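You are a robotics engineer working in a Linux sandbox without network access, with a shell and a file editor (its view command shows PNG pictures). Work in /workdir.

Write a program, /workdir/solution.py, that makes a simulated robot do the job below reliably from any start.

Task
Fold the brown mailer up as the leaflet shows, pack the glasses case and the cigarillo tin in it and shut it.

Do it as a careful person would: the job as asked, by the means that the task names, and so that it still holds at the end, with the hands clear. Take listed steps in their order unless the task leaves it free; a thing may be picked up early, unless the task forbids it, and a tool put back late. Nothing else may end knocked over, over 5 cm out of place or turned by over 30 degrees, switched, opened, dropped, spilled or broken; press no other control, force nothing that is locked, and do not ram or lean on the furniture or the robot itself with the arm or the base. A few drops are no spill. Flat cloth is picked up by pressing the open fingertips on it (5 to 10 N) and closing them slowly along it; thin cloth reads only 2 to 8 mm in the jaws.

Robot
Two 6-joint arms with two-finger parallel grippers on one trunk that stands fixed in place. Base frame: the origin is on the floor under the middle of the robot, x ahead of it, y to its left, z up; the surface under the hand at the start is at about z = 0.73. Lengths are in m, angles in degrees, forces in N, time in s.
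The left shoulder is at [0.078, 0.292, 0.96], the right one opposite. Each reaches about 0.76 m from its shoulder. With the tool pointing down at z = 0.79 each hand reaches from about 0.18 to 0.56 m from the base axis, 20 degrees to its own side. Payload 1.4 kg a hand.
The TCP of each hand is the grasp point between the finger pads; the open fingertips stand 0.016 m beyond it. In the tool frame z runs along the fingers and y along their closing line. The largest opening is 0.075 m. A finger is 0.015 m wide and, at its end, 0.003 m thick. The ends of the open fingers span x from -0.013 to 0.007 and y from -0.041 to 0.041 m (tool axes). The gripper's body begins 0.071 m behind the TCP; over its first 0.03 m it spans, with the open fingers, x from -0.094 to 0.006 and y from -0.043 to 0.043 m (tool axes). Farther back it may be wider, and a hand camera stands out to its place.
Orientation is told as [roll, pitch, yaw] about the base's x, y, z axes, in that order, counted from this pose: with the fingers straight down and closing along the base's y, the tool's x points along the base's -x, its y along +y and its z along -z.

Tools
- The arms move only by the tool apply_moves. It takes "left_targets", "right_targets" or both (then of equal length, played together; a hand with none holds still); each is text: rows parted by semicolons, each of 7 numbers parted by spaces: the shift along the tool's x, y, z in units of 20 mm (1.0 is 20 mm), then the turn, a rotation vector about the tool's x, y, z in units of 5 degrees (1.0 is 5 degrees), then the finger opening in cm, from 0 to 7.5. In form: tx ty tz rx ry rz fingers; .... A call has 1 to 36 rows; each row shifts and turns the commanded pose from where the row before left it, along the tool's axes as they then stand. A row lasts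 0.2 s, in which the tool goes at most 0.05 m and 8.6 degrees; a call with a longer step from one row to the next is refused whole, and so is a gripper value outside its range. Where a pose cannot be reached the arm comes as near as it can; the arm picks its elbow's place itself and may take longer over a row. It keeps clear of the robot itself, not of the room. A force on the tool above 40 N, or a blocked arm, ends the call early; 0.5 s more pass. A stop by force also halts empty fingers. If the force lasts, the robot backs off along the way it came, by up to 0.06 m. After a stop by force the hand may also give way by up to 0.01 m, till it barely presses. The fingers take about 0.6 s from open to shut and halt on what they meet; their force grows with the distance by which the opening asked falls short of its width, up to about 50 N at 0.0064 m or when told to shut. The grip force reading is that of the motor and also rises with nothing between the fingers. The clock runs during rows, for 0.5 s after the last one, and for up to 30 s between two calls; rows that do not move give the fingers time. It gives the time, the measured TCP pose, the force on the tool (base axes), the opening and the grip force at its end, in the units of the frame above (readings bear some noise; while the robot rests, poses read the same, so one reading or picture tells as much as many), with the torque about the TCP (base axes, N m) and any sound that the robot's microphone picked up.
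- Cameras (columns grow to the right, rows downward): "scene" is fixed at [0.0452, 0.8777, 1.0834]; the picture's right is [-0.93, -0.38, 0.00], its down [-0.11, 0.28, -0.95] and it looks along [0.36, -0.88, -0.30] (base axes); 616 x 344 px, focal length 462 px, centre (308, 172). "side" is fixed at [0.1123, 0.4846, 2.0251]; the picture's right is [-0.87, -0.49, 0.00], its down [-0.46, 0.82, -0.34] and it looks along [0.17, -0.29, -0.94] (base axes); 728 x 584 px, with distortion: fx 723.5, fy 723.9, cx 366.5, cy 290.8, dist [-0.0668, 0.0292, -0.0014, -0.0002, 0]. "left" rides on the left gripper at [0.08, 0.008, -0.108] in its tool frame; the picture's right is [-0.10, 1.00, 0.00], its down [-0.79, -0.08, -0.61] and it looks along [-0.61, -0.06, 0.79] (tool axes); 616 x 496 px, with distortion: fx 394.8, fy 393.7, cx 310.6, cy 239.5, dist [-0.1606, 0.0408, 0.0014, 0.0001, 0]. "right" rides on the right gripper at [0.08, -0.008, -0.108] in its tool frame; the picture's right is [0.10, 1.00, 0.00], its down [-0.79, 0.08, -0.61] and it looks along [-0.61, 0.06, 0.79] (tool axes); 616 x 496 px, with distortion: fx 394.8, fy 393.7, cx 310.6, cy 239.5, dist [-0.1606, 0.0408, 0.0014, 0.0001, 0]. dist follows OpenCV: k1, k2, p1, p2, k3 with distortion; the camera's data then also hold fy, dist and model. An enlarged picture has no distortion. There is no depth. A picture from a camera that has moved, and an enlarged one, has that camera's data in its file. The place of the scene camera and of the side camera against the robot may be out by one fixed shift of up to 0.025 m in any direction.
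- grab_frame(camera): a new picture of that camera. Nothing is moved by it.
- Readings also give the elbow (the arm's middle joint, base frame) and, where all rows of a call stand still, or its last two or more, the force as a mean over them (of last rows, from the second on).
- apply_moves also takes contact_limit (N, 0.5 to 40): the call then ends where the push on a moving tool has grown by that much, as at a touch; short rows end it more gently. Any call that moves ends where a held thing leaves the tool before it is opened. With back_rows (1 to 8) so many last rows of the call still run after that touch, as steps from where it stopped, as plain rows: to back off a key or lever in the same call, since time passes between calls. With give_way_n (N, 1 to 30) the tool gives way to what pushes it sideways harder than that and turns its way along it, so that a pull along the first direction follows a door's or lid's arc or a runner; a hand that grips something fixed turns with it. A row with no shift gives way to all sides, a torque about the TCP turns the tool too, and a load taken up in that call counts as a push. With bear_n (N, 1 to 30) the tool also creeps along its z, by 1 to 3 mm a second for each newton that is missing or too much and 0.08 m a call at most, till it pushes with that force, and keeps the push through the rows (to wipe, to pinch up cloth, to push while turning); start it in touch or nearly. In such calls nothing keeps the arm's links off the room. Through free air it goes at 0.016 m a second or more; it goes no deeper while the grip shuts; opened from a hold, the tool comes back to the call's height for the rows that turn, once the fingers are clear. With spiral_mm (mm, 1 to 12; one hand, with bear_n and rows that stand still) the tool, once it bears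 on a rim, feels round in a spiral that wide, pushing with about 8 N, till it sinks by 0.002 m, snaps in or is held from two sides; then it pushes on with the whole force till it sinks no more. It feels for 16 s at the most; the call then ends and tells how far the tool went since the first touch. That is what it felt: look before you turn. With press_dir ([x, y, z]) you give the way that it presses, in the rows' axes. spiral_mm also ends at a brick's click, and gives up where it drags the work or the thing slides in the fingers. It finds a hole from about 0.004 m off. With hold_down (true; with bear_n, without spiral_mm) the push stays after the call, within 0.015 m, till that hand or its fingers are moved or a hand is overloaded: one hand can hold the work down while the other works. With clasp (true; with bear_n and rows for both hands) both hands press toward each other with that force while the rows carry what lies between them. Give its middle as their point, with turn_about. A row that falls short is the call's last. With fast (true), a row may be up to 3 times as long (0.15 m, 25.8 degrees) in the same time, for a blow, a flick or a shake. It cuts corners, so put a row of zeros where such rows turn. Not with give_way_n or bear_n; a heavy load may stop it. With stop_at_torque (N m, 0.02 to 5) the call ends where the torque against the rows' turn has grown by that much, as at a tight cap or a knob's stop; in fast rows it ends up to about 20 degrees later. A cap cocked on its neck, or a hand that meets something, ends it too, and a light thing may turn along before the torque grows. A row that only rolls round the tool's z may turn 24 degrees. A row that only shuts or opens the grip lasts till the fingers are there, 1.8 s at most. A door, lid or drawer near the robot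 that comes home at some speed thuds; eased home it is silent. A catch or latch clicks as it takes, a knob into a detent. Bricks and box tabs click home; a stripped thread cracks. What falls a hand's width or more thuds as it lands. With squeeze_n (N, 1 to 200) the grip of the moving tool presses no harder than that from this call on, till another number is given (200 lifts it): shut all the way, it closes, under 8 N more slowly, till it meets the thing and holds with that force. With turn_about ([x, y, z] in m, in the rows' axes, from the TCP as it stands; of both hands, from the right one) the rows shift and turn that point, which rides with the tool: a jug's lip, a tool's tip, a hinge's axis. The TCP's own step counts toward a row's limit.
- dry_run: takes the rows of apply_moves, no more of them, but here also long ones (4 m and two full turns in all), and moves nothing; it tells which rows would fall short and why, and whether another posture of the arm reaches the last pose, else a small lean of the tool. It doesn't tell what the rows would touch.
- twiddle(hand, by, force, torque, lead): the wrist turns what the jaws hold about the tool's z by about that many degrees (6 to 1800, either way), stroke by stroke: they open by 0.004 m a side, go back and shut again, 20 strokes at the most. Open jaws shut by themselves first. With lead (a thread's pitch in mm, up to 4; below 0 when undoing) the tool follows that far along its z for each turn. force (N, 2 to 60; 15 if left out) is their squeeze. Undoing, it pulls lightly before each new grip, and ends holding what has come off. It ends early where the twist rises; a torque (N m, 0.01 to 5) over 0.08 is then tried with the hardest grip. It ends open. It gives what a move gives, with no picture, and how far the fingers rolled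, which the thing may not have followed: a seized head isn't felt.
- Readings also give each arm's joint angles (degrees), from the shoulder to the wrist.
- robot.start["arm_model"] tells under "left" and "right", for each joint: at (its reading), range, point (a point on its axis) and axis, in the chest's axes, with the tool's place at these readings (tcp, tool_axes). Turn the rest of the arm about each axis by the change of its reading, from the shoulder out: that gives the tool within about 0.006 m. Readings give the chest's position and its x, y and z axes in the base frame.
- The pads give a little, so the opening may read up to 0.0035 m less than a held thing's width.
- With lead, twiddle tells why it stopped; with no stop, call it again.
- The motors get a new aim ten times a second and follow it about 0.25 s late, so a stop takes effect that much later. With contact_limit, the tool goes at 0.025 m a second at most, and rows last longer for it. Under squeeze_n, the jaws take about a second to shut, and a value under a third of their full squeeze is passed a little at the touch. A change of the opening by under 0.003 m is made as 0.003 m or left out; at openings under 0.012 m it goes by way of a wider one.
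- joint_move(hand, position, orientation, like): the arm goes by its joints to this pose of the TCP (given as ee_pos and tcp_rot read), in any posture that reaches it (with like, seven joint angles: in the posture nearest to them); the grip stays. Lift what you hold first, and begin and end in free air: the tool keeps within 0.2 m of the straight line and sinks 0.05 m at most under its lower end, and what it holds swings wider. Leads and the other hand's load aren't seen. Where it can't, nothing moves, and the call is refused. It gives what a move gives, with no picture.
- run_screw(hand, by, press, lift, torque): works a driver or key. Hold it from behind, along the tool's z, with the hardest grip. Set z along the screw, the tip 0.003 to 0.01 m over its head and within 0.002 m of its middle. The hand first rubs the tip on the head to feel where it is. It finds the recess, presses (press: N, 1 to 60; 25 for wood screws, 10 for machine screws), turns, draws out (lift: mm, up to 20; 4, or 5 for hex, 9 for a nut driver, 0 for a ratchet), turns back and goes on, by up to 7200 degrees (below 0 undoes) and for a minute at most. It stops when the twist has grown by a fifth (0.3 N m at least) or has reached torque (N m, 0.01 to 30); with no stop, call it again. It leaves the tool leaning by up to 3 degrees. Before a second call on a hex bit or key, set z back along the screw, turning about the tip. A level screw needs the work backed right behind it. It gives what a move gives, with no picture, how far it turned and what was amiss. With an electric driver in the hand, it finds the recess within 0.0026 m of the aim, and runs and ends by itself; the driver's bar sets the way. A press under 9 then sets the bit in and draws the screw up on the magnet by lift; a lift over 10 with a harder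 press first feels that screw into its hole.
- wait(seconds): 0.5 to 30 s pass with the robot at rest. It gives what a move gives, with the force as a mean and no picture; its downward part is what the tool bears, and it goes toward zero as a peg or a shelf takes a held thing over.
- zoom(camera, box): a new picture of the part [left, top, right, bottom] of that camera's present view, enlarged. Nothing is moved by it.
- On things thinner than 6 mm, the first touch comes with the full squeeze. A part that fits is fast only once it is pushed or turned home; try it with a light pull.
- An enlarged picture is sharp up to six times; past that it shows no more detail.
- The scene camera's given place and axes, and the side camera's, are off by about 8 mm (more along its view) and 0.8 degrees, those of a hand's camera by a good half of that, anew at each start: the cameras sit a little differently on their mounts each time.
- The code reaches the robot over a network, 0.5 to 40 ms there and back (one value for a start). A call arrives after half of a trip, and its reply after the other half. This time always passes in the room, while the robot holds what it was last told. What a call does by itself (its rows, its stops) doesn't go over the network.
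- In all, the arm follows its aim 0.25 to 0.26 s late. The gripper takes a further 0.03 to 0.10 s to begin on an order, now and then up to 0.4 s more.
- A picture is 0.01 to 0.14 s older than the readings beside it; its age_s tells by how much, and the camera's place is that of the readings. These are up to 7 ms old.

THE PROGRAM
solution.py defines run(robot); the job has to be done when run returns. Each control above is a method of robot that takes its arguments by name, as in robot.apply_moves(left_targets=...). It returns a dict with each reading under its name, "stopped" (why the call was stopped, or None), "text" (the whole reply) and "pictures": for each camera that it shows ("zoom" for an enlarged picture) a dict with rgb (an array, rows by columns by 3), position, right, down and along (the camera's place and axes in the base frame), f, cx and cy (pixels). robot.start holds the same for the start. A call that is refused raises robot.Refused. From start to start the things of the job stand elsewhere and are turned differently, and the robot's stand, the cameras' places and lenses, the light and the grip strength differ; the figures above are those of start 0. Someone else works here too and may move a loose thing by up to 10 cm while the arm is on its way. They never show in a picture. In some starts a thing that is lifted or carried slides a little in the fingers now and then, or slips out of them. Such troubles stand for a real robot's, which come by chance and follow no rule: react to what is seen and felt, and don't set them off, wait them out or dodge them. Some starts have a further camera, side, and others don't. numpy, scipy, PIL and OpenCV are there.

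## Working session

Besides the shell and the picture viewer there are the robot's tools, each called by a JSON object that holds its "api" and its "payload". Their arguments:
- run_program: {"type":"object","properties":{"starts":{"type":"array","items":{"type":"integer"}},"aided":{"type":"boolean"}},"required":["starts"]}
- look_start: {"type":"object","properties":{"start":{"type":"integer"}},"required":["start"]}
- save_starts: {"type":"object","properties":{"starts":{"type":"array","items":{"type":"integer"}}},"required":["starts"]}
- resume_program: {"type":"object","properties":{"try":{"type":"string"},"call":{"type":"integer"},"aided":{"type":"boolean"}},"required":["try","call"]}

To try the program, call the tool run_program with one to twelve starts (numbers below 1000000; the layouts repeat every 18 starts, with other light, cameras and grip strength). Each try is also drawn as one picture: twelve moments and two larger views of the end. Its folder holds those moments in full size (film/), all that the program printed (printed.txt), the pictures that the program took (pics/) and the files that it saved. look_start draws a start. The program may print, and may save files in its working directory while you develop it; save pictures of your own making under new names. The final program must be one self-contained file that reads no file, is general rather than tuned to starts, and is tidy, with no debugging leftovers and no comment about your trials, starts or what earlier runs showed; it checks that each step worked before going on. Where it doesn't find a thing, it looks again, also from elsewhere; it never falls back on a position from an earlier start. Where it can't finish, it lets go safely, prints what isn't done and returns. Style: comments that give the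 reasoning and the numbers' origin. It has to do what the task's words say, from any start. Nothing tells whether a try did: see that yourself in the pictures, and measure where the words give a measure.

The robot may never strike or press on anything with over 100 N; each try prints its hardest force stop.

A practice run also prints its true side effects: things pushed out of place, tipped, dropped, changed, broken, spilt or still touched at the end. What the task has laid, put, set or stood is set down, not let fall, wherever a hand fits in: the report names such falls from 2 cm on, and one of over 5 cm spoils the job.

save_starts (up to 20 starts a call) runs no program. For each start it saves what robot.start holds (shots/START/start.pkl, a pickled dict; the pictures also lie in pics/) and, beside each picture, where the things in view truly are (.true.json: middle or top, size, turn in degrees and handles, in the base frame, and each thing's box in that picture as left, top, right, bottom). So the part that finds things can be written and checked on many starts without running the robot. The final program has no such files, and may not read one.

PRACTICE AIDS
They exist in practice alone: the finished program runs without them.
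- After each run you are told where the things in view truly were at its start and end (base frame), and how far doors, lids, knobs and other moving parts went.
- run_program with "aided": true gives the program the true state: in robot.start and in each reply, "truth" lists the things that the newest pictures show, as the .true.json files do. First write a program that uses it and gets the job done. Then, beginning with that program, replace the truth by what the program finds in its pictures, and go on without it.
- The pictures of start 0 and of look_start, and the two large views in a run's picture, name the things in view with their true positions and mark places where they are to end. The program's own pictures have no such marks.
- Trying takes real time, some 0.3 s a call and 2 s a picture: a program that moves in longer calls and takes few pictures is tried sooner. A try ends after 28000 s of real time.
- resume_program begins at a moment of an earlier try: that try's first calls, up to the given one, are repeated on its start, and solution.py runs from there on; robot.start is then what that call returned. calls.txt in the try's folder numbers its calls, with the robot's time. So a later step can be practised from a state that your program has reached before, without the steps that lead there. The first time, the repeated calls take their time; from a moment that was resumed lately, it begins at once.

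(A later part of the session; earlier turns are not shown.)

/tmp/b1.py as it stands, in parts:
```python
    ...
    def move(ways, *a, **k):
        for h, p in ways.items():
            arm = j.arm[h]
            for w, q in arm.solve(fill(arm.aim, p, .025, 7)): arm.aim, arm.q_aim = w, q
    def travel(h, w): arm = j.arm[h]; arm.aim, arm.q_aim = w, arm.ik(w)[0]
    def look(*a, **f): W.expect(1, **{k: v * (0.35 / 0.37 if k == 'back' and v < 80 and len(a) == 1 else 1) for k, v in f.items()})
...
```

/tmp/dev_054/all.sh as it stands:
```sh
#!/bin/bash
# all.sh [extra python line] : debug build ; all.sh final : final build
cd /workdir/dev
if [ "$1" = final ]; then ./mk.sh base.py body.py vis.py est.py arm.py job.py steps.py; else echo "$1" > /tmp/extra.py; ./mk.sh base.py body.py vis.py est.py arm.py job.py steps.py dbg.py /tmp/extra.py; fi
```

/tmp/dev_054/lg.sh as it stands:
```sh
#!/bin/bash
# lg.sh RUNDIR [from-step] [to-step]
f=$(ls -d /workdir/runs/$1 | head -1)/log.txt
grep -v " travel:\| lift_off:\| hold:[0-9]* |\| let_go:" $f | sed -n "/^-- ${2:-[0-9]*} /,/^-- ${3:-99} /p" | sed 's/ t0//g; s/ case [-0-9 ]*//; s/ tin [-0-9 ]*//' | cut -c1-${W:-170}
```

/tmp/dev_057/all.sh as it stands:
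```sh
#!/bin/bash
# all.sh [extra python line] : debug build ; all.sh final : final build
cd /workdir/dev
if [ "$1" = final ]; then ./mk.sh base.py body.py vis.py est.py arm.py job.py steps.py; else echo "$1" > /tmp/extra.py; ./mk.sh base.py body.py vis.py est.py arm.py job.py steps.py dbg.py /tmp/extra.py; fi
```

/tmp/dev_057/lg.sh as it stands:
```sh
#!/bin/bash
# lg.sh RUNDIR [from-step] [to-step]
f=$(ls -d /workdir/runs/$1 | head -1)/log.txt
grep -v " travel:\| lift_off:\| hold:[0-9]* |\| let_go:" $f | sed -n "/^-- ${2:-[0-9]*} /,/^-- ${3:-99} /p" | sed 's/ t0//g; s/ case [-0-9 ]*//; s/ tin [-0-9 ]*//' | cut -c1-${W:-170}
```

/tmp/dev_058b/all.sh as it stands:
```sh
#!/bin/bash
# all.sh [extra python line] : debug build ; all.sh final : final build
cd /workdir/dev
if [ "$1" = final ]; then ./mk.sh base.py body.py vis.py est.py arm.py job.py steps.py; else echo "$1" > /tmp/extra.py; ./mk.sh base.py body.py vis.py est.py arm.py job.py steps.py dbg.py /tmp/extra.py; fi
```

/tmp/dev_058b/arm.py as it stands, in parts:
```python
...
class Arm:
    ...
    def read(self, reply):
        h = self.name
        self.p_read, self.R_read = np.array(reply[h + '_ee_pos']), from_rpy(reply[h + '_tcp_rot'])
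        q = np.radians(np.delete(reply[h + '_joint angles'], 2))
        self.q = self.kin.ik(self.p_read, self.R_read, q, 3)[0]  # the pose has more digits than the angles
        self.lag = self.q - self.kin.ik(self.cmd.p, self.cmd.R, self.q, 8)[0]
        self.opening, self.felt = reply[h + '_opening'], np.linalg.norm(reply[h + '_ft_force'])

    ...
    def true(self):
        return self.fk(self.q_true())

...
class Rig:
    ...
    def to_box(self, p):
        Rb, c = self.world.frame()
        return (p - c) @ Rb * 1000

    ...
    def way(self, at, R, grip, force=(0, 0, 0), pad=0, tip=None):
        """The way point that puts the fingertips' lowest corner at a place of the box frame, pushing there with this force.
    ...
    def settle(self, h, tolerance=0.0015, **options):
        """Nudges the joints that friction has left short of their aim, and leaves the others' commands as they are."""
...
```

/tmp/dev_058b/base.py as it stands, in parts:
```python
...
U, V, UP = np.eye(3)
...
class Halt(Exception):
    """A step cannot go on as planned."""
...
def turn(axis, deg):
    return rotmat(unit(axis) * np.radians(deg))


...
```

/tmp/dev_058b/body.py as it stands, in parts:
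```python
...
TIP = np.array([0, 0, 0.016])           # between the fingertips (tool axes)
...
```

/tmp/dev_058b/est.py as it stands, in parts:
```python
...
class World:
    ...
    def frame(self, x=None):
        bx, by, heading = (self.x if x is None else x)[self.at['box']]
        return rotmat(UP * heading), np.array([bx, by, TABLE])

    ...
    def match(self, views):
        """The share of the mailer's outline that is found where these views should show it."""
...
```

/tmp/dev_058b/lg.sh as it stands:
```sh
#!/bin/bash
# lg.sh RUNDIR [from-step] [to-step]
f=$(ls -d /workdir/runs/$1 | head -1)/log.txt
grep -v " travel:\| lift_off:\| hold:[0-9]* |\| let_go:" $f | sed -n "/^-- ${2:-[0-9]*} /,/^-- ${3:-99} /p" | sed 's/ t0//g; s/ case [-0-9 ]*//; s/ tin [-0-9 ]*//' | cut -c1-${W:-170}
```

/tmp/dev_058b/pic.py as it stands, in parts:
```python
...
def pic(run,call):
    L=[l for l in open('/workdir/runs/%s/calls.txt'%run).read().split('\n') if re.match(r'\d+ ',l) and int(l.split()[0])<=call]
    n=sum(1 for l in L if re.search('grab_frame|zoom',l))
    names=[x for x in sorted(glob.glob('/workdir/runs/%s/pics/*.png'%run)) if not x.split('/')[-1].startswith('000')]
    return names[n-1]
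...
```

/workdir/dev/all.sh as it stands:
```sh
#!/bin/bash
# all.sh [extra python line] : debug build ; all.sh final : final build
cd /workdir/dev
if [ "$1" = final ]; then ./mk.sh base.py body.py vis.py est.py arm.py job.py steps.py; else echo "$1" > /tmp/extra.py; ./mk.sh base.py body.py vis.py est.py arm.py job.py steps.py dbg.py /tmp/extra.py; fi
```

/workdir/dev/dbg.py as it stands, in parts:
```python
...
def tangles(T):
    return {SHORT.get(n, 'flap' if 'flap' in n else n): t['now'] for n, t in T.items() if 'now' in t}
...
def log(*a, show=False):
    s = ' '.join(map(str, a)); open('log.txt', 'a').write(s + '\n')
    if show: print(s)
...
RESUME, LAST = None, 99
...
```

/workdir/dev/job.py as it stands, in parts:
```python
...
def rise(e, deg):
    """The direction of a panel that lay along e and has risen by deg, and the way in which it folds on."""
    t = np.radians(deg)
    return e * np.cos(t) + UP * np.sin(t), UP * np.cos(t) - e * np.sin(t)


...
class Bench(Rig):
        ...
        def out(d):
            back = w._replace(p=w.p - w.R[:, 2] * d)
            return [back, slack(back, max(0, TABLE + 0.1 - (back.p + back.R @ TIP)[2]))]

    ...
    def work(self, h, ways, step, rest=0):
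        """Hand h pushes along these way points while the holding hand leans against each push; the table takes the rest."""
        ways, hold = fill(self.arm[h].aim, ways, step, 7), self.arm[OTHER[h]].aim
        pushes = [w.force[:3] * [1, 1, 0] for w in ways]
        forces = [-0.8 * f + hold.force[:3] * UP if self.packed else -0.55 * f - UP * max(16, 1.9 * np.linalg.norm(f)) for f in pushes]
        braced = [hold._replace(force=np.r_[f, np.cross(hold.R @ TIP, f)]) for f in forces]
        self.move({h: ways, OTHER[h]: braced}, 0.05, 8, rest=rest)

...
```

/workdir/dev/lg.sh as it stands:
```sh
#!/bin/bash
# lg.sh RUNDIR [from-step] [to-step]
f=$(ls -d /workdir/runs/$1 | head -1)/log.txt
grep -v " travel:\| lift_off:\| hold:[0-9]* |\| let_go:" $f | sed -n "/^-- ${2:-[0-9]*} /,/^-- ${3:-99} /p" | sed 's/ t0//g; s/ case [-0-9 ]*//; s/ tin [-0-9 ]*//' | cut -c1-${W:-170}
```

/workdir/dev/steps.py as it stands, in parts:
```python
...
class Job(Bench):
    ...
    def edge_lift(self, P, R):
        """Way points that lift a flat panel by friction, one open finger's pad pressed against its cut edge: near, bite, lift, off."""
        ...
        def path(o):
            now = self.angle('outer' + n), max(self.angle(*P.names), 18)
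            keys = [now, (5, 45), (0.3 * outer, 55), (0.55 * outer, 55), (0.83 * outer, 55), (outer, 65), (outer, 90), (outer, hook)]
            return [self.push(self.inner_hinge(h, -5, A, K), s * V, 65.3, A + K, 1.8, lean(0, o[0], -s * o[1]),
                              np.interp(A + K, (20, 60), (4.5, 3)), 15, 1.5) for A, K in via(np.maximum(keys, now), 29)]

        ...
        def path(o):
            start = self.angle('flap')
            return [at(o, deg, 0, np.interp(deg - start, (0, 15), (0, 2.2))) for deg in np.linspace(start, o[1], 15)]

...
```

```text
truly, parts that move: brown mailer left inner wall turns from 90 (shut) to 0 (open) degrees: 0 at the start, -0.9 to 108.7 on the way, 90.6 at the end; brown mailer left wall top turns from 90 (shut) to 0 (open) degrees: 0 at the start, -0.1 to 97.1 on the way, 88.8 at the end; brown mailer left outer wall turns from 90 (shut) to 0 (open) degrees: -0 at the start, -0 to 90.3 on the way, 89.6 at the end; brown mailer left front ear turns from 90 (shut) to 0 (open) degrees: -0 at the start, -35.7 to 153 on the way, 89.5 at the end; brown mailer left back ear turns from 90 (shut) to 0 (open) degrees: 0 at the start, 0 to 156.3 on the way, 89.5 at the end; brown mailer left lid wing turns from 90 (shut) to 0 (open) degrees: 0 at the start, 0 to 172 on the way, 97.6 at the end; brown mailer front wall turns from 90 (shut) to 0 (open) degrees: 0 at the start, 0 to 150 on the way, 89.4 at the end; brown mailer back wall turns from 90 (shut) to 0 (open) degrees: -0 at the start, -0 to 91.9 on the way, 90.8 at the end
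170.9 #120 TROUBLE the panel did not come up
280.1 #195 TROUBLE the panel did not come up
390.8 #270 TROUBLE the panel did not come up
END 833 s

start 50: the program ran to its end; ended at 744 s after 476 calls; force stops 0; side effects: none; picture: runs/059_start50/film.png
truly, at the start (base frame, m): brown mailer middle [0.443, 0.123, 0.731], turned -68.0 degrees; glasses case middle [0.541, -0.22, 0.748], turned 153.0 degrees; brown mailer inside top [0.447, 0.125, 0.733], turned -68.0 degrees; cigarillo tin middle [0.501, -0.298, 0.747], turned 153.0 degrees; brown mailer left inner wall middle [0.365, 0.315, 0.731], turned to 0.0 degrees (shut 90.0, open 0.0); brown mailer left wall top middle [0.379, 0.281, 0.731], turned to 0.0 degrees (shut 90.0, open 0.0); brown mailer left outer wall middle [0.393, 0.246, 0.731], turned to -0.0 degrees (shut 90.0, open 0.0); brown mailer left front ear middle [0.313, 0.201, 0.731], turned to -0.0 degrees (shut 90.0, open 0.0); brown mailer left back ear middle [0.482, 0.27, 0.731], turned to 0.0 degrees (shut 90.0, open 0.0); grey parts board middle [0.521, -0.258, 0.734], turned 153.0 degrees; brown mailer left lid wing middle [0.572, 0.297, 0.731], turned to 0.0 degrees (shut 90.0, open 0.0)
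truly, at the end (base frame, m): brown mailer middle [0.372, 0.174, 0.731], turned -84.0 degrees; glasses case middle [0.367, 0.173, 0.743], turned -84.0 degrees; brown mailer inside top [0.376, 0.175, 0.733], turned -84.0 degrees; cigarillo tin middle [0.37, 0.18, 0.763], turned -85.0 degrees; brown mailer left wall top middle [0.363, 0.269, 0.8], turned to 85.1 degrees (shut 90.0, open 0.0); brown mailer left front ear middle [0.33, 0.266, 0.764], turned to 89.5 degrees (shut 90.0, open 0.0); brown mailer left outer wall middle [0.362, 0.273, 0.766], turned to 89.6 degrees (shut 90.0, open 0.0); brown mailer left inner wall middle [0.363, 0.265, 0.767], turned to 94.3 degrees (shut 90.0, open 0.0); brown mailer left lid wing middle [0.365, 0.258, 0.772], turned to 97.5 degrees (shut 90.0, open 0.0); brown mailer left back ear middle [0.395, 0.272, 0.764], turned to 89.5 degrees (shut 90.0, open 0.0); brown mailer lid middle [0.372, 0.175, 0.797], turned to 91.4 degrees (shut 90.0, open 0.0); brown mailer front wall middle [0.313, 0.169, 0.765], turned to 89.4 degrees (shut 90.0, open 0.0); brown mailer tuck flap middle [0.316, 0.169, 0.764], turned to 88.2 degrees (shut 90.0, open 0.0); grey parts board middle [0.521, -0.258, 0.734], turned 153.0 degrees; brown mailer back wall middle [0.43, 0.18, 0.766], turned to 90.8 degrees (shut 90.0, open 0.0); brown mailer right wall top middle [0.381, 0.08, 0.8], turned to 89.5 degrees (shut 90.0, open 0.0)
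truly, parts that move: brown mailer left inner wall turns from 90 (shut) to 0 (open) degrees: 0 at the start, -0.1 to 107.2 on the way, 94.3 at the end; brown mailer left wall top turns from 90 (shut) to 0 (open) degrees: 0 at the start, -0.1 to 98.4 on the way, 85.1 at the end; brown mailer left outer wall turns from 90 (shut) to 0 (open) degrees: -0 at the start, -0 to 90 on the way, 89.6 at the end; brown mailer left front ear turns from 90 (shut) to 0 (open) degrees: -0 at the start, -34.8 to 152.7 on the way, 89.5 at the end; brown mailer left back ear turns from 90 (shut) to 0 (open) degrees: 0 at the start, 0 to 157 on the way, 89.5 at the end; brown mailer left lid wing turns from 90 (shut) to 0 (open) degrees: 0 at the start, 0 to 172 on the way, 97.5 at the end; brown mailer right front ear turns from 90 (shut) to 0 (open) degrees: -0 at the start, -38.6 to 154 on the way, 89.5 at the end; brown mailer right wall top turns from 90 (shut) to 0 (open) degrees: 0 at the start, 0 to 97.9 on the way, 89.5 at the end
END 744 s
```

```bash
cd /workdir
for r in 42 44; do echo == $r; W=150 dev/lg.sh 059_start$r 4 5 | head -24; done
```

```text
== 42
-- 4 raise the front wall #96
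   hold right [32. -0.  4.] [20. -9. -3.]
148.0 #102 hold:1263 0.5s LOOK m0.93 box [-0.3  1.   0.6]  
   option (26, 24, 7, 5)
158.3 #105 raise_edge:1409 |  | l [-104 18 13] e[-8 -3 -2] g75 F[0 1 1]
158.3 #108 raise_edge:1410 0.4s LOOK m0.93 box [-0.3  1.   0.6]  
159.4 #109 raise_edge:1412 |  | l [-99 19 13] e[-3 -2 -2] g75 F[0 2 1]
162.2 #112 raise_edge:1414 |  | l [-94 22 9] e[2 1 2] g75 F[-1 3 10]
163.3 #113 raise_edge:1417 |  | l [-90 22 9] e[0 1 0] g75 F[-5 2 0]
166.8 #114 raise_edge:1418 |  | l [-9 30 73] e[57 8 12] g75 F[0 0 -1] r [26 -8 2] e[-5 -8 -2] g0 F[3 -3 22]
168.6 #115 raise_edge:1419 |  | l [-105 21 45] e[-6 -1 -2] g75 F[1 0 0] r [28 -6 3] e[-4 -6 -1] g0 F[1 -1 22]
168.6 #118 raise_edge:1420 1.1s LOOK m0.92 box [-0.2  1.1  0.6]  
168.6 #118 TROUBLE the panel did not come up
   best 0.04
   best 0.04
176.8 #125 recover:1966 3.6s LOOK m0.95 box [0.4 0.8 0.6]  
   hold right [32. -0.  4.] [20. -9. -3.]
183.2 #129 hold:1263 0.5s LOOK m0.95 box [0.3 1.  0.6]  
   option (26, 24, 7, 5)
189.8 #132 raise_edge:1409 |  | l [-104 19 14] e[-8 -3 -1] g75 F[0 2 1]
189.8 #135 raise_edge:1410 0.4s LOOK m0.93 box [0.2 1.  0.6]  
191.0 #136 raise_edge:1412 |  | l [-100 19 13] e[-4 -2 -1] g75 F[0 1 2]
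193.7 #139 raise_edge:1414 |  | l [-100 23 8] e[-4 2 1] g75 F[0 2 11]
194.8 #140 raise_edge:1417 |  | l [-91 22 8] e[-1 1 1] g75 F[-7 2 9]
== 44
-- 4 raise the front wall #100
   hold right [32. -0.  4.] [20. -9. -3.]
155.6 #106 hold:1263 0.5s LOOK m0.92 box [1.3 0.5 0.6]  
   option (26, 30, 7, 5)
166.0 #109 raise_edge:1409 |  | l [-104 21 13] e[-8 0 -2] g75 F[-1 0 1]
166.0 #112 raise_edge:1410 0.4s LOOK m0.90 box [1.5 0.2 0.6]  
167.2 #113 raise_edge:1412 |  | l [-100 22 13] e[-4 1 -2] g75 F[-2 0 2]
171.3 #118 raise_edge:1414 |  | l [-94 22 8] e[2 0 1] g75 F[-1 6 12]
172.5 #119 raise_edge:1417 |  | l [-92 21 8] e[-2 0 -1] g75 F[-6 3 5]
176.1 #120 raise_edge:1418 |  | l [-13 32 70] e[53 10 10] g75 F[-1 0 -1] r [28 -4 4] e[-4 -4 0] g0 F[2 -2 20]
177.8 #121 raise_edge:1419 |  | l [-102 21 46] e[-3 0 -2] g75 F[1 0 0] r [29 -4 4] e[-2 -4 1] g0 F[-1 -3 20]
177.8 #124 raise_edge:1420 1.1s LOOK m0.90 box [1.6 0.3 0.6]  
177.8 #124 TROUBLE the panel did not come up
   best 0.04
   best 0.04
186.3 #131 recover:1966 4.1s LOOK m0.94 box [ 1.   0.2 -0.4]  
   hold right [32. -0.  4.] [20. -9. -3.]
193.3 #135 hold:1263 0.5s LOOK m0.92 box [ 0.9  0.4 -0.4]  
   option (26, 30, 7, 5)
200.0 #138 raise_edge:1409 |  | l [-105 20 14] e[-9 -2 -1] g75 F[-1 0 2]
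200.0 #141 raise_edge:1410 0.4s LOOK m0.90 box [ 0.8  0.1 -0.4]  
201.2 #142 raise_edge:1412 |  | l [-101 21 13] e[-4 -1 -2] g75 F[-1 0 1]
203.9 #145 raise_edge:1414 |  | l [-101 22 7] e[-5 0 0] g75 F[-1 1 7]
205.1 #146 raise_edge:1417 |  box 382 166 -2 | l [-92 22 7] e[-2 0 0] g75 F[-6 3 4]
```

```bash
cd /workdir; for f in runs/05[89]_start*/log.txt; do python3 - $f <<'EOF'
import sys,re
L=open(sys.argv[1]).read().split('\n'); step=None; out=[]
i=0
for i,l in enumerate(L):
    if l.startswith('-- '): step=l.split()[1]
    if 'raise_edge' in l and 'LOOK' in l and 'raise_edge' in L[i+1] and step=='4':
        blk=[x for x in L[i:i+8] if 'raise_edge' in x]
        e=[re.search(r'[lr] \[(.*?)\] e\[(.*?)\]',x) for x in blk[1:]]
        f=[re.search(r'front=(-?\d+)',x) for x in blk]
        out.append('%s | %s | front %s' % (re.search(r'box \[(.*?)\]',l).group(1), ' ; '.join(m.group(1)+' e '+m.group(2) for m in e[:3] if m), [m.group(1) for m in f if m]))
for o in out: print(sys.argv[1][5:16].ljust(11), re.sub(' +',' ',o))
EOF
done
```

```text
058_start0/ -1.7 1. 0.6 | -102 20 13 e -6 -2 -2 ; -95 21 9 e 1 0 2 ; -91 20 7 e -1 -1 -1 | front ['48', '20']
058_start1/ -1. 2.5 0.6 | -97 51 14 e -1 -2 -1 ; -92 56 7 e 5 3 1 ; -90 55 7 e 0 2 0 | front []
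058_start1/ -1.2 2.9 0.5 | -99 18 12 e -2 -3 -3 ; -91 26 8 e 5 4 1 ; -90 24 7 e 0 2 0 | front ['44', '17']
058_start10 -1. 1.2 0.5 | -100 20 11 e -4 -1 -4 ; -94 22 8 e 2 1 1 ; -90 23 7 e 0 1 -1 | front ['9']
058_start11  1.5 1.7 -0.2 | -94 55 14 e 2 1 0 ; -95 55 9 e 1 1 2 ; -89 52 10 e 1 -1 2 | front []
058_start11  1.9 0.6 -0.4 | -93 32 14 e 3 3 -1 ; -94 29 9 e 2 0 2 ; -89 29 11 e 1 0 2 | front ['45', '18']
058_start12 -0.6 0.9 -0.3 | -103 21 12 e -7 -1 -3 ; -101 19 9 e -5 -3 2 ; -91 21 9 e -1 0 0 | front ['13']
058_start14 0.7 3.6 0.8 | -99 23 12 e -3 1 -3 ; -101 21 2 e -5 0 -4 ; -91 23 2 e -1 1 -3 | front ['46', '19']
058_start15 -0.8 0.2 -0.3 | -99 20 12 e -3 -1 -3 ; -94 23 9 e 3 1 2 ; -92 23 8 e -1 1 -1 | front ['17']
058_start17 -0.7 0.4 -0.6 | -99 23 13 e -2 1 -2 ; -99 23 2 e -3 2 -5 ; -90 26 1 e 0 5 -4 | front ['46', '19']
058_start4/ -0.2 -0.1 -0.4 | -105 21 13 e -9 -1 -1 ; -93 25 9 e 3 3 3 ; -89 24 10 e 1 3 1 | front ['44', '18']
058_start6/ -0.8 -0.1 -0.2 | -99 21 12 e -3 0 -2 ; -94 21 9 e 2 -1 2 ; -90 21 9 e 0 -1 1 | front ['6']
058_start6/ -0.9 0.3 -0.2 | -99 21 12 e -3 -1 -2 ; -96 21 8 e 0 -1 2 ; -88 21 9 e 2 -1 1 | front ['66', '31']
058_start7/ -1. 0.3 0. | -99 21 13 e -3 -1 -2 ; -91 25 10 e 5 3 3 ; -90 24 9 e 1 3 -1 | front ['17']
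058_start9/ 0.1 1.8 0.3 | -97 19 13 e 0 -2 -2 ; -93 23 9 e 3 2 2 ; -89 22 9 e 1 1 0 | front ['45', '18']
059_start36 -0.3 -0.9 0.5 | -103 20 13 e -7 -1 -2 ; -96 21 8 e 0 0 1 ; -91 21 8 e -1 -1 0 | front ['5']
059_start36 -0.3 -0.3 0.5 | -104 18 13 e -8 -4 -1 ; -98 23 7 e -2 2 1 ; -90 22 7 e 0 1 0 | front ['54', '24']
059_start37 -0.8 2. 0.5 | -99 17 14 e -3 -5 -1 ; -94 25 8 e 2 4 1 ; -88 23 9 e 2 2 1 | front ['44', '17']
059_start38 -0.7 0.6 0.9 | -98 20 12 e -2 -1 -2 ; -95 21 9 e 1 -1 2 ; -90 20 9 e 0 -1 0 | front ['6']
059_start38 -0.1 0.5 0.9 | -101 20 13 e -5 -2 -2 ; -99 21 9 e -3 -1 2 ; -90 21 9 e 0 0 0 | front ['59', '27']
059_start39 -1.1 1.4 0.6 | -103 21 13 e -7 0 -2 ; -93 24 4 e 3 2 -3 ; -90 24 3 e 0 3 -2 | front ['49', '21']
059_start40 -1. -0.4 0.1 | -97 22 14 e -1 0 -1 ; -99 21 7 e -3 0 1 ; -91 21 9 e -1 -1 2 | front ['46', '19']
059_start41  1.6 4.5 -0.1 | -98 22 12 e -2 0 -3 ; -102 23 3 e -6 1 -4 ; -92 25 2 e -2 3 -3 | front ['45', '19']
059_start42 -0.3 1. 0.6 | -99 19 13 e -3 -2 -2 ; -94 22 9 e 2 1 2 ; -90 22 9 e 0 1 0 | front []
059_start42 0.2 1. 0.6 | -100 19 13 e -4 -2 -1 ; -100 23 8 e -4 2 1 ; -91 22 8 e -1 1 1 | front []
059_start42 0.2 0.7 0.7 | -101 21 14 e -5 -1 0 ; -100 23 8 e -4 1 1 ; -90 22 8 e 0 1 0 | front []
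059_start42 0.4 1.3 0.7 | -100 21 14 e -4 -1 -1 ; -99 21 8 e -3 -1 1 ; -89 21 8 e 1 0 1 | front []
059_start44 1.5 0.2 0.6 | -100 22 13 e -4 1 -2 ; -94 22 8 e 2 0 1 ; -92 21 8 e -2 0 -1 | front []
059_start44  0.8 0.1 -0.4 | -101 21 13 e -4 -1 -2 ; -101 22 7 e -5 0 0 ; -92 22 7 e -2 0 0 | front []
059_start44  1.1 -0.1 -0.4 | -100 19 13 e -4 -2 -2 ; -91 23 10 e 5 1 3 ; -60 26 15 e 30 4 5 | front []
059_start44  1. 0.2 -0.3 | -102 18 12 e -6 -3 -3 ; -97 22 7 e -1 0 0 ; -93 22 7 e -3 0 0 | front []
059_start45  0.5 3.4 -0.3 | -96 21 15 e 0 0 0 ; -92 23 10 e 4 1 3 ; -88 23 10 e 2 1 0 | front ['10']
059_start47  1. -0.8 0.5 | -95 47 13 e 1 3 -1 ; -96 46 9 e 0 2 2 ; -89 46 11 e 1 2 2 | front ['45', '18']
059_start48 -0.5 -0.2 0.2 | -98 19 13 e -2 -2 -1 ; -101 20 8 e -5 -2 1 ; -90 21 8 e 0 -1 0 | front ['6']
059_start48 -0. 0.3 0.2 | -100 19 12 e -4 -2 -2 ; -99 23 7 e -3 1 1 ; -94 22 7 e -4 0 -1 | front ['59', '27']
059_start50  0. 1.3 -0. | -104 19 14 e -8 -2 -1 ; -101 21 4 e -5 -1 -2 ; -90 23 3 e 0 2 -2 | front ['49', '21']
```

```bash
cd /workdir; cat dev/pic.py; sed -n 100,122p runs/059_start42/calls.txt | cut -c1-140; ls runs/059_start42/pics | sed -n 55,70p | tr '\n' ' '
```

```text
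# pic.py RUN:CALL ... -> pics/a.png (the picture taken at or before that call)
import glob,cv2,numpy as np,re,sys
def pic(run,call):
    L=[l for l in open('/workdir/runs/%s/calls.txt'%run).read().split('\n') if re.match(r'\d+ ',l) and int(l.split()[0])<=call]
    n=sum(1 for l in L if re.search('grab_frame|zoom',l))
    names=[x for x in sorted(glob.glob('/workdir/runs/%s/pics/*.png'%run)) if not x.split('/')[-1].startswith('000')]
    return names[n-1]
if __name__=='__main__':
    ims=[]
    for a in sys.argv[1:]:
        r,c=a.split(':'); n=pic(r,int(c)); print(n[-30:]); ims.append(cv2.resize(cv2.imread(n),(400,322)))
    ims+=[ims[0]*0]*(-len(ims)%3 if len(ims)>3 else 0)
    cv2.imwrite('/workdir/pics/a.png',np.vstack([np.hstack(ims[i:i+3]) for i in range(0,len(ims),3)]))
100 148.1 s grab_frame
101 148.1 s grab_frame
102 148.1 s zoom
103 151.1 s apply_moves
104 157.4 s apply_moves
105 158.3 s apply_moves
106 158.3 s grab_frame
107 158.4 s grab_frame
108 158.4 s zoom
109 159.4 s apply_moves
110 160.2 s apply_moves
111 161.1 s apply_moves
112 162.2 s apply_moves
113 163.3 s apply_moves
114 166.8 s apply_moves
115 168.6 s apply_moves
116 168.6 s grab_frame
117 168.6 s grab_frame
118 168.7 s zoom
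119 170.8 s apply_moves
120 172.4 s apply_moves
121 174.7 s apply_moves
122 176.8 s apply_moves
066_left.json 066_left.png 067_right.json 067_right.png 068_zoom.json 068_zoom.png 080_left.json 080_left.png 081_right.json 081_right.png 082_zoom.json 082_zoom.png 084_left.json 084_left.png 085_right.json 085_right.png 
```

```bash
cd /workdir; python3 -c "
import cv2,numpy as np
a=cv2.imread('runs/059_start42/pics/106_left.png'); b=cv2.imread('runs/059_start44/pics/110_left.png'); print(a.shape, b is None)
cv2.imwrite('pics/a.png', np.hstack([a,b]))"; ls runs/059_start42/pics | grep -c .
```

```text
180[ WARN:0@0.014] global loadsave.cpp:275 findDecoder imread_('runs/059_start42/pics/106_left.png'): can't open/read file: check file path/integrity
[ WARN:0@0.014] global loadsave.cpp:275 findDecoder imread_('runs/059_start44/pics/110_left.png'): can't open/read file: check file path/integrity
Traceback (most recent call last):
  File "<string>", line 3, in <module>
    a=cv2.imread('runs/059_start42/pics/106_left.png'); b=cv2.imread('runs/059_start44/pics/110_left.png'); print(a.shape, b is None)
                                                                                                                  ^^^^^^^
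AttributeError: 'NoneType' object has no attribute 'shape'
```

View /workdir/pics/a.png

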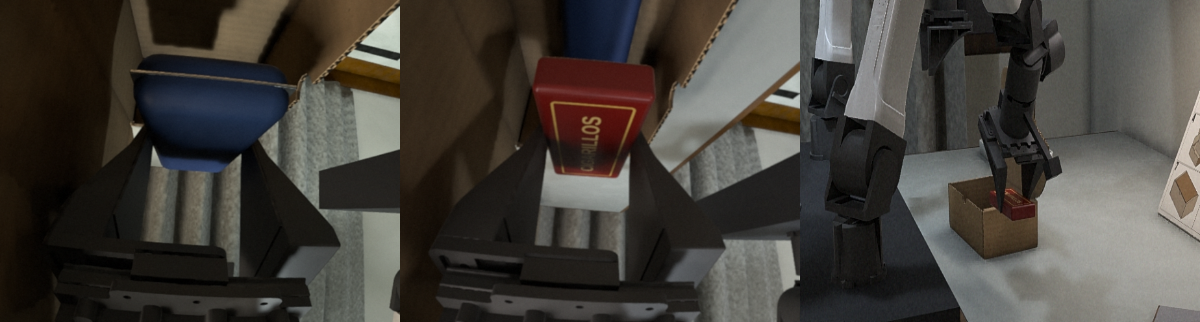

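```bash
cd /workdir; python3 dev/pic.py 059_start42:106 059_start44:110 059_start42:108
```

```text
/059_start42/pics/126_left.png
/059_start44/pics/130_left.png
/059_start42/pics/128_zoom.png
```

View /workdir/pics/a.png

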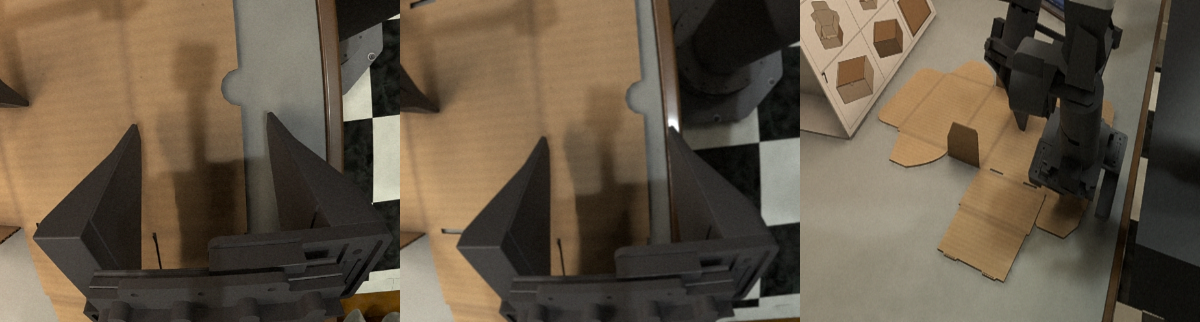

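```bash
cd /workdir/dev; cat > /tmp/x1.py <<'EOF'
FIX=False
RESUME='/workdir/runs/059_start42/s4.pkl'; LAST=5
class Job(Job):
    def tip(self, h, w):
        arm = self.arm[h]; p, R = arm.true(); Rb = self.world.frame()[0]
        a, b = [self.to_box(p + R @ (TIP + [np.clip(-0.04 * (Rb.T @ R)[2, 0], -0.005, 0.004), s * 0.0375, 0])) for s in (1, -1)]
        if a[0] > b[0]: a, b = b, a
        return '(%.1f %.1f %.1f|%.1f) F%s a%.1f' % (*a, b[2], (np.array(self.robot.last[h + '_ft_force']) @ Rb).round().astype(int), tangles(self.robot.T).get('front', -99))
    def raise_edge(self, h, P, R0_):
        near = self.edge_lift(P, R0_)[0]
        self.travel(h, near[0]); self.move({h: near[1:]}, 0.012); self.look()
        c, e, L = P.hinge, P.e, P.length
        for name, dt, down, press in (('base', 0, 0, 10.5), ('down4', 0, 4, 10.5), ('tilt12', 5, 4, 10.5), ('light', 0, 3, 6), ('base', 0, 0, 10.5), ('down4', 0, 4, 10.5)):
            R = turn(V, -dt) @ R0_
            near, bite, lift, off = self.edge_lift(P, R)
            def at(r, z, force=(0, 0, 0)): return self.way(c + e * r + UP * z, R, 7.5, force, np.sign(R[:, 1] @ e))
            self.move({h: near[1:]}); self.settle(h)
            self.move({h: bite[:1]}, 0.004); out = [name, self.tip(h, 0)]
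            high = np.clip((self.arm[h].true()[0] - bite[0].p)[2], -0.002, 0.005) * 1000
            self.move({h: [at(L, high, -4.5 * e - max(1.5, down) * UP)]}, 0.003); out.append(self.tip(h, 0))
            self.work(h, [at(L, high, -press * e - down * UP)], 0.006); out.append(self.tip(h, 0))
            for deg in (4, 9):
                r, t = rise(e, deg)
                self.work(h, [at(L * r @ e, L * r[2] + high, t * 3.5 * deg / 20 - r * press)], 0.006); out.append(self.tip(h, 0))
            self.work(h, [at(L + 8, 12)], 0.01)
            log('EXP', re.sub(' +', ' ', ' '.join(out)), show=True)
        raise Halt('exp')
    def attempt(self, what, act, *a): act()
EOF
./all.sh "$(cat /tmp/x1.py)"
```

```text
(no output)
```

{"api": "resume_program", "payload": {"try": "059_start42", "call": 96, "aided": true}}

```text
start 42: the program ran to its end; ended at 234 s after 78 calls; force stops 0; side effects: none; picture: runs/060_start42/film.png
truly, at the start (base frame, m): brown mailer middle [0.341, 0.135, 0.731], turned -54.0 degrees; glasses case middle [0.458, -0.284, 0.748], turned 150.0 degrees; brown mailer inside top [0.344, 0.137, 0.733], turned -54.0 degrees; cigarillo tin middle [0.413, -0.36, 0.747], turned 150.0 degrees; brown mailer front wall middle [0.266, 0.081, 0.731], turned to 0.0 degrees (shut 90.0, open 0.0); brown mailer left front ear middle [0.196, 0.18, 0.731], turned to -0.0 degrees (shut 90.0, open 0.0); brown mailer left outer wall middle [0.264, 0.242, 0.731], turned to -0.0 degrees (shut 90.0, open 0.0); brown mailer right front ear middle [0.337, -0.017, 0.731], turned to -0.0 degrees (shut 90.0, open 0.0); brown mailer left wall top middle [0.242, 0.273, 0.731], turned to 0.0 degrees (shut 90.0, open 0.0); brown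 mailer back wall middle [0.417, 0.189, 0.731], turned to -0.0 degrees (shut 90.0, open 0.0); brown mailer right outer wall middle [0.418, 0.027, 0.731], turned to -0.0 degrees (shut 90.0, open 0.0); brown mailer left inner wall middle [0.22, 0.303, 0.731], turned to 0.0 degrees (shut 90.0, open 0.0); brown mailer left back ear middle [0.345, 0.287, 0.731], turned to 0.0 degrees (shut 90.0, open 0.0); brown mailer right wall top middle [0.44, -0.003, 0.731], turned to 0.0 degrees (shut 90.0, open 0.0); brown mailer right back ear middle [0.486, 0.09, 0.731], turned to 0.0 degrees (shut 90.0, open 0.0); grey parts board middle [0.436, -0.321, 0.734], turned 150.0 degrees
truly, at the end (base frame, m): brown mailer middle [0.369, 0.17, 0.732], turned -93.0 degrees; glasses case middle [0.458, -0.284, 0.748], turned 150.0 degrees; brown mailer inside top [0.373, 0.169, 0.733], turned -93.0 degrees; cigarillo tin middle [0.413, -0.36, 0.747], turned 150.0 degrees; brown mailer left inner wall middle [0.379, 0.376, 0.732], turned to -0.0 degrees (shut 90.0, open 0.0); brown mailer left wall top middle [0.378, 0.339, 0.732], turned to -0.0 degrees (shut 90.0, open 0.0); brown mailer left front ear middle [0.284, 0.295, 0.732], turned to 0.0 degrees (shut 90.0, open 0.0); brown mailer left outer wall middle [0.376, 0.302, 0.732], turned to 0.0 degrees (shut 90.0, open 0.0); grey parts board middle [0.436, -0.321, 0.734], turned 150.0 degrees; brown mailer left back ear middle [0.466, 0.262, 0.758], turned to 86.5 degrees (shut 90.0, open 0.0); brown mailer right inner wall middle [0.359, -0.037, 0.732], turned to 0.0 degrees (shut 90.0, open 0.0); brown mailer front wall middle [0.277, 0.174, 0.732], turned to 0.5 degrees (shut 90.0, open 0.0); brown mailer right wall top middle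 [0.361, 0.0, 0.732], turned to 0.0 degrees (shut 90.0, open 0.0); brown mailer right outer wall middle [0.363, 0.037, 0.732], turned to 0.2 degrees (shut 90.0, open 0.0); brown mailer right front ear middle [0.272, 0.053, 0.732], turned to 0.2 degrees (shut 90.0, open 0.0); brown mailer left lid wing middle [0.559, 0.273, 0.732], turned to 0.0 degrees (shut 90.0, open 0.0)
truly, parts that move: brown mailer front wall turns from 90 (shut) to 0 (open) degrees: 0 at the start, 0 to 7 on the way, 0.5 at the end; brown mailer left front ear turns from 90 (shut) to 0 (open) degrees: -0 at the start, -0 to -0 on the way, 0 at the end; brown mailer left outer wall turns from 90 (shut) to 0 (open) degrees: -0 at the start, -0 to -0 on the way, 0 at the end; brown mailer right front ear turns from 90 (shut) to 0 (open) degrees: -0 at the start, -0 to 0.2 on the way, 0.2 at the end; brown mailer left wall top turns from 90 (shut) to 0 (open) degrees: 0 at the start, 0 to 0 on the way, -0 at the end; brown mailer back wall turns from 90 (shut) to 0 (open) degrees: -0 at the start, -0.3 to -0 on the way, -0 at the end; brown mailer right outer wall turns from 90 (shut) to 0 (open) degrees: -0 at the start, -0 to 0.3 on the way, 0.2 at the end; brown mailer left inner wall turns from 90 (shut) to 0 (open) degrees: 0 at the start, 0 to 0 on the way, -0 at the end
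EXP base (-129.4 27.5 2.1|11.7) F[-2 4 13] a0.1 (-126.9 27.8 2.8|12.6) F[-6 0 0] a0.1 (-127.4 28.1 2.6|12.1) F[-13 2 2] a0.1 (-127.3 28.4 3.3|12.5) F[-11 1 -2] a0.3 (-126.9 28.5 7.6|16.7) F[-11 0 -3] a4.2
EXP down4 (-133.1 24.7 2.2|11.1) F[-2 3 9] a0.8 (-126.8 25.7 2.8|11.7) F[-6 2 3] a0.8 (-127.0 26.3 3.1|11.7) F[-11 1 3] a0.8 (-126.8 26.2 4.0|12.7) F[-11 1 -3] a1.4 (-126.6 26.2 9.7|18.5) F[-10 1 -3] a5.6
EXP tilt12 (-131.7 25.3 2.5|18.5) F[-2 3 9] a0.5 (-127.0 26.6 2.9|18.7) F[-6 2 2] a0.5 (-127.0 27.2 3.5|19.0) F[-12 0 0] a0.5 (-127.0 27.8 4.1|19.5) F[-10 0 -4] a1.1 (-126.7 27.8 10.3|25.8) F[-11 0 -4] a6.5
EXP light (-133.2 25.3 2.4|11.2) F[0 1 7] a0.1 (-126.4 26.5 3.0|12.7) F[-5 0 0] a0.1 (-126.4 27.2 2.6|12.3) F[-8 1 1] a0.1 (-126.4 27.2 4.9|14.4) F[-6 2 -2] a1.8 (-126.3 27.4 9.2|18.9) F[-6 2 -3] a5.5
EXP base (-130.6 25.3 2.4|11.7) F[-1 2 10] a0.4 (-126.4 25.9 2.5|11.9) F[-6 2 1] a0.4 (-126.6 26.5 3.2|12.3) F[-11 2 -2] a0.4 (-126.7 26.6 4.6|13.7) F[-11 2 -3] a1.7 (-126.2 26.8 10.8|20.0) F[-10 2 -6] a7.0
EXP down4 (-131.5 26.1 2.4|11.7) F[-3 4 11] a0.1 (-126.5 25.9 2.8|11.9) F[-4 3 2] a0.1 (-126.8 26.0 3.2|12.0) F[-12 1 2] a0.0 (-126.6 26.8 4.2|13.1) F[-11 2 -4] a1.0 (-126.1 26.7 10.5|19.5) F[-10 2 -3] a6.6
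Not done: raise the front wall (exp).
END 234 s
```

```bash
cd /workdir; W=150 dev/lg.sh 059_start45 4 10 | grep -v "   best\|   option" | cut -c1-140 | sed -n '10,200p' | awk 'NR<=78'
```

```text
172.2 #113 raise_edge:1419 |  | l [-103 19 48] e[-4 -2 0] g75 F[-1 -1 0] r [13 15 12] e[-14 13 6] g0 F[-1 0 17]
172.2 #116 raise_edge:1420 1.2s LOOK m0.89 box [0.1 4.1 0.3]  
174.4 #117 crease_flat:1467 |  | l [-118 19 30] e[-7 -2 0] g50 F[1 -1 1]
175.4 #118 crease_flat:1467 | front=9 | l [-119 19 11] e[-8 -2 1] g50 F[0 -1 2]
187.6 #120 crease_flat:1467 | fearR=-23 front=145 fearL=-19 box 375 237 2 | l [15 20 40] e[-2 -1 10] g50 F[-6 2 18] r [17 10 10] e[-6 8 4] g
190.5 #121 crease_flat:1469 | fearR=-9 front=126 fearL=-7 | l [-37 25 97] e[0 3 -6] g50 F[0 0 -4] r [14 11 10] e[-9 10 4] g0 F[-1 -1 18]
190.5 #124 crease_flat:1470 3.1s LOOK m0.94 box [0.3 3.8 0.3] fearR-6 
-- 5 fold the left front ear #124
   hold right [ 14. -50.   3.] [45. -7. -7.]
202.3 #129 hold:1263 0.5s LOOK m0.84 box [-0.6  4.1  0. ] fearR-6 front+41 
209.8 #134 front_ear:1523 0.8s LOOK m0.80 box [ 0.5  3.2 -0.6] fearR-7 front+41 bearR-4 
212.0 #135 front_ear:1526 | front=82 | l [-44 131 28] e[-4 -4 1] g40 F[0 0 1]
216.9 #136 front_ear:1527 | front=67 | l [-64 130 40] e[-1 -2 -1] g0 F[2 0 -1]
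216.9 #136 TROUBLE the left hand has missed its grip
224.1 #143 recover:1966 2.6s LOOK m0.91 box [-0.1  3.5 -0.1] fearR-7 front+25 fearL+97 
-- 6 crease the left side #143
   hold right [ 14. -31.   4.] [ 38. -20. -15.]
229.9 #147 hold:1263 0.5s LOOK m0.92 box [0.2 3.1 0.1] fearR-6 front+23 fearL+97 
239.6 #150 raise_edge:1409 |  | l [-9 206 11] e[-4 -1 -1] g75 F[1 0 0]
239.6 #153 raise_edge:1410 0.4s LOOK m0.82 box [1.1 2.9 0.1] fearR-6 front+23 fearL+98 
240.8 #154 raise_edge:1412 |  | l [-6 207 12] e[-1 0 0] g75 F[-3 -1 1]
241.9 #155 raise_edge:1414 |  | l [-4 206 5] e[1 -1 1] g74 F[0 0 6]
243.1 #156 raise_edge:1417 |  | l [-5 201 5] e[0 0 0] g75 F[2 7 2]
246.6 #157 raise_edge:1418 | topL=47 innerL=22 | l [-5 157 72] e[0 1 2] g75 F[3 4 3] r [11 -32 5] e[-2 -1 1] g0 F[-4 -7 22]
248.8 #158 raise_edge:1419 | topL=18 innerL=5 | l [-5 211 44] e[0 1 -1] g75 F[-2 -1 1] r [10 -33 5] e[-3 -1 1] g0 F[-2 -4 22]
248.8 #161 raise_edge:1420 2.3s LOOK m0.79 box [1.1 4.8 0.2] fearR-5 front+23 fearL+98 
252.1 #162 side_up:1555 |  | l [-7 222 38] e[-2 4 -1] g44 F[-2 -1 1]
253.0 #163 side_up:1555 |  | l [-12 217 17] e[-7 -1 -2] g44 F[0 0 1]
261.8 #165 side_up:1555 | fearL=-10 outerL=46 topL=78 innerL=19 | l [-9 87 89] e[-4 -5 -1] g32 F[-1 1 3] r [11 -33 7] e[-1 0 2] g0 F[-3 -7 2
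265.0 #166 side_up:1556 | outerL=24 topL=41 innerL=8 | l [-6 157 141] e[-1 1 0] g32 F[-1 0 -1] r [11 -33 7] e[-1 0 2] g0 F[-4 -7 22]
265.0 #169 side_up:1558 5.1s LOOK m0.74 box [0.9 2.5 0.4] fearR-5 front+23 fearL+101 
-- 7 fold the right front ear #169
   hold left [34. 21.  5.] [-22. -23.   9.]
277.0 #174 hold:1263 0.5s LOOK m0.92 box [0.2 2.6 0.1] fearR-5 front+23 fearL+101 
284.4 #179 front_ear:1523 0.4s LOOK m0.87 box [-0.   3.2  0. ] fearR-4 front+23 fearL+101 
286.2 #180 front_ear:1526 | fearR=-8 front=64 fearL=-8 | r [-68 -119 21] e[-7 1 -4] g75 F[-1 0 1]
293.7 #181 front_ear:1527 | fearR=58 front=77 fearL=-14 box 376 239 2 | r [-30 -122 43] e[-7 -6 1] g5 F[-1 -5 0]
299.5 #182 front_ear:1529 | fearR=151 front=82 fearL=-16 outerL=22 box 377 236 4 t1 | r [-39 -56 41] e[0 3 -2] g4 F[3 5 0]
303.2 #183 front_ear:1530 | fearR=84 front=78 fearL=-14 outerL=20 box 377 236 4 | r [-16 -99 42] e[2 -4 -1] g20 F[-1 -2 1]
305.2 #187 front_ear:1532 1.2s LOOK m0.88 box [-0.5  5.6 -0. ] front+11 fearL+105 outerL+3 
-- 8 crease the right side #187
   hold left [14. 30.  4.] [-20.  -9.   3.]
312.0 #192 hold:1263 0.5s LOOK m0.92 box [-0.5  4.8  0.1] front+12 fearL+105 
319.1 #195 raise_edge:1409 |  | r [-5 -210 11] e[-4 -2 -2] g75 F[2 0 1]
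319.1 #198 raise_edge:1410 0.5s LOOK m0.92 box [-0.   4.1 -0. ] front+11 fearL+105 
320.4 #199 raise_edge:1412 |  | r [-2 -208 11] e[-1 -1 -2] g75 F[0 0 1]
324.5 #204 raise_edge:1414 |  | r [-2 -206 11] e[-1 1 5] g75 F[-2 -1 10]
325.6 #205 raise_edge:1417 |  | r [-4 -204 10] e[-3 -3 -1] g75 F[-2 -8 3]
329.2 #206 raise_edge:1418 | topR=58 innerR=17 | r [-3 -153 81] e[-2 3 6] g75 F[-4 -6 4] l [8 30 4] e[-5 -1 0] g0 F[-1 3 20]
331.4 #207 raise_edge:1419 | topR=25 innerR=4 | r [-6 -214 43] e[-5 -4 -3] g75 F[3 3 -1] l [8 30 4] e[-5 -1 0] g0 F[-1 1 21]
331.4 #210 raise_edge:1420 1.2s LOOK m0.91 box [0.3 2.3 0.1] front+11 fearL+105 
334.4 #211 side_up:1555 |  | r [-5 -219 46] e[-4 -3 -5] g42 F[2 2 -2]
335.3 #212 side_up:1555 |  | r [-6 -221 26] e[-5 -5 -5] g42 F[0 1 2]
346.3 #214 side_up:1555 | fearR=100 outerR=92 topR=61 innerR=58 | r [-3 -34 66] e[-2 -2 2] g31 F[-1 0 4] l [8 31 4] e[-5 -2 0] g0 F[0 0 21]
350.1 #215 side_up:1556 | fearR=84 outerR=50 topR=32 innerR=29 | r [0 -109 168] e[1 -1 -2] g31 F[-1 1 -1] l [8 31 4] e[-5 -2 0] g0 F[0 2 20]
350.1 #218 side_up:1558 2.6s LOOK m0.94 box [0.6 1.8 0.1] topR-4 front+12 fearL+105 
-- 9 raise the back wall and roll the right side #218
   hold right [ -6. -11.   5.] [ 22. -23.  -9.]
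359.2 #223 hold:1263 0.5s LOOK m0.87 box [0.5 2.5 0.3] topR-4 front+12 fearL+105 
366.1 #228 back_wall:1576 0.5s LOOK m0.90 box [0.8 2.4 0.2] topR-4 front+12 fearL+105 
368.0 #229 back_wall:1578 |  | l [85 95 26] e[-2 0 -2] g30 F[0 0 1]
369.3 #230 back_wall:1579 | bearL=91 | l [86 95 25] e[-1 0 -4] g2 F[3 2 4]
373.6 #232 slide:1338 | back=1 box 370 238 3 | l [80 95 26] e[3 -1 -3] g2 F[2 1 -1] r [-26 -11 20] e[-6 -3 -5] g0 F[3 2 -1]
382.1 #241 back_wall:1590 |  box 368 238 2 | r [-9 -9 9] e[-2 1 4] g0 F[-2 -3 21]
382.1 #244 back_wall:1591 1.1s LOOK m0.88 box [1.2 2.4 0.3] topR-3 front+12 fearL+105 
387.8 #245 back_wall:1593 | back=58 box 364 240 5 | l [44 99 35] e[-11 4 -11] g2 F[5 1 -3]
390.4 #246 back_wall:1601 | back=20 bearL=90 | l [74 96 44] e[1 1 1] g30 F[-2 1 1]
390.4 #249 back_wall:1602 1.1s LOOK m0.81 box [ 1.7  1.6 -0.4] topR-3 front+12 fearL+105 
393.9 #250 back_wall:1578 |  | l [77 94 36] e[0 -1 -2] g30 F[-4 -1 1]
395.3 #251 back_wall:1579 | bearL=91 | l [75 96 38] e[-2 1 -1] g2 F[-4 0 1]
400.2 #253 slide:1338 | bearL=92 box 368 178 -2 t1 | l [84 23 38] e[-7 7 -1] g2 F[-5 3 4] r [-5 -85 22] e[-2 -2 -3] g0 F[3 3 -2]
408.5 #262 back_wall:1590 | bearL=91 box 374 172 -1 | r [-10 -18 6] e[-2 -6 2] g0 F[-1 -3 24]
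408.5 #265 back_wall:1591 1.1s LOOK m0.87 box [ 1.2  1.8 -0.1] topR-3 front+12 fearL+105 
414.2 #266 back_wall:1593 | back=87 box 373 173 0 | l [29 95 30] e[-8 0 -9] g2 F[2 0 4]
416.2 #267 back_wall:1601 | back=33 bearL=90 | l [47 93 40] e[-2 -2 -4] g30 F[-1 0 1]
416.2 #270 back_wall:1602 1.2s LOOK m0.86 box [ 0.7  2.  -0.4] topR-3 front+12 fearL+105 
419.8 #271 back_wall:1578 |  | l [67 94 40] e[-1 -1 -2] g30 F[-4 0 2]
421.1 #272 back_wall:1579 |  | l [65 95 41] e[-3 0 -1] g2 F[-5 0 1]
```

```bash
cd /workdir; sed -n '/^-- 4 /,/^-- 5 /p' runs/059_start45/log.txt | head -14 | cut -c1-170; python3 - <<'EOF'
import re
s=open('/workdir/dev/pic.py').read()
s=s[:s.index('def pic')]+'''def pic(run,call):
    import os
    L=[l for l in open('/workdir/runs/%s/calls.txt'%run).read().split('\\n') if re.match(r'\\d+ ',l) and int(l.split()[0])<=call]
    n=sum(1 for l in L if re.search('grab_frame|zoom',l))
    names=[x for x in sorted(glob.glob('/workdir/runs/%s/pics/*.png'%run), key=lambda x: int(os.path.basename(x).split('_')[0])) if not x.split('/')[-1].startswith('000')]
    return names[n-1]
'''+s[s.index("if __name__"):]
open('/workdir/dev/pic.py','w').write(s)
EOF
python3 dev/pic.py 059_start45:122 059_start45:123 059_start45:124
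```

```text
-- 4 raise the front wall #96
143.6 #97 lift_off:1221 |  | l [31 20 42] e[-3 0 -2] g0 F[0 1 -2]
   hold right [28.  3.  6.] [  0. -45.  90.]
148.0 #98 travel:1036 |  | l [-59 183 224] e[0 -1 0] g75 F[1 -1 0]
152.8 #99 travel:1036 |  | r [27 1 34] e[-1 -2 -2] g0 F[-3 -4 0]
152.8 #102 hold:1263 0.5s LOOK m0.84 box [ 0.3  3.  -0.1]  
155.9 #103 hold:1271 |  box 366 237 3 t0 | r [27 2 8] e[-1 -1 2] g0 F[1 -3 22]
   option (26, 30, 7, 5)
162.4 #104 travel:1036 |  | l [-101 21 35] e[-4 -1 -2] g75 F[0 -1 1]
163.3 #105 raise_edge:1409 |  | l [-103 20 14] e[-7 -2 -1] g75 F[0 1 1]
163.3 #108 raise_edge:1410 0.4s LOOK m0.81 box [ 0.5  3.4 -0.3]  
164.6 #109 raise_edge:1412 |  | l [-96 21 15] e[0 0 0] g75 F[-1 -1 0]
165.8 #110 raise_edge:1414 |  | l [-92 23 10] e[4 1 3] g75 F[-2 2 9]
166.9 #111 raise_edge:1417 |  | l [-88 23 10] e[2 1 0] g75 F[-5 3 0]
/059_start45/pics/145_left.png
059_start45/pics/146_right.png
/059_start45/pics/147_zoom.png
```

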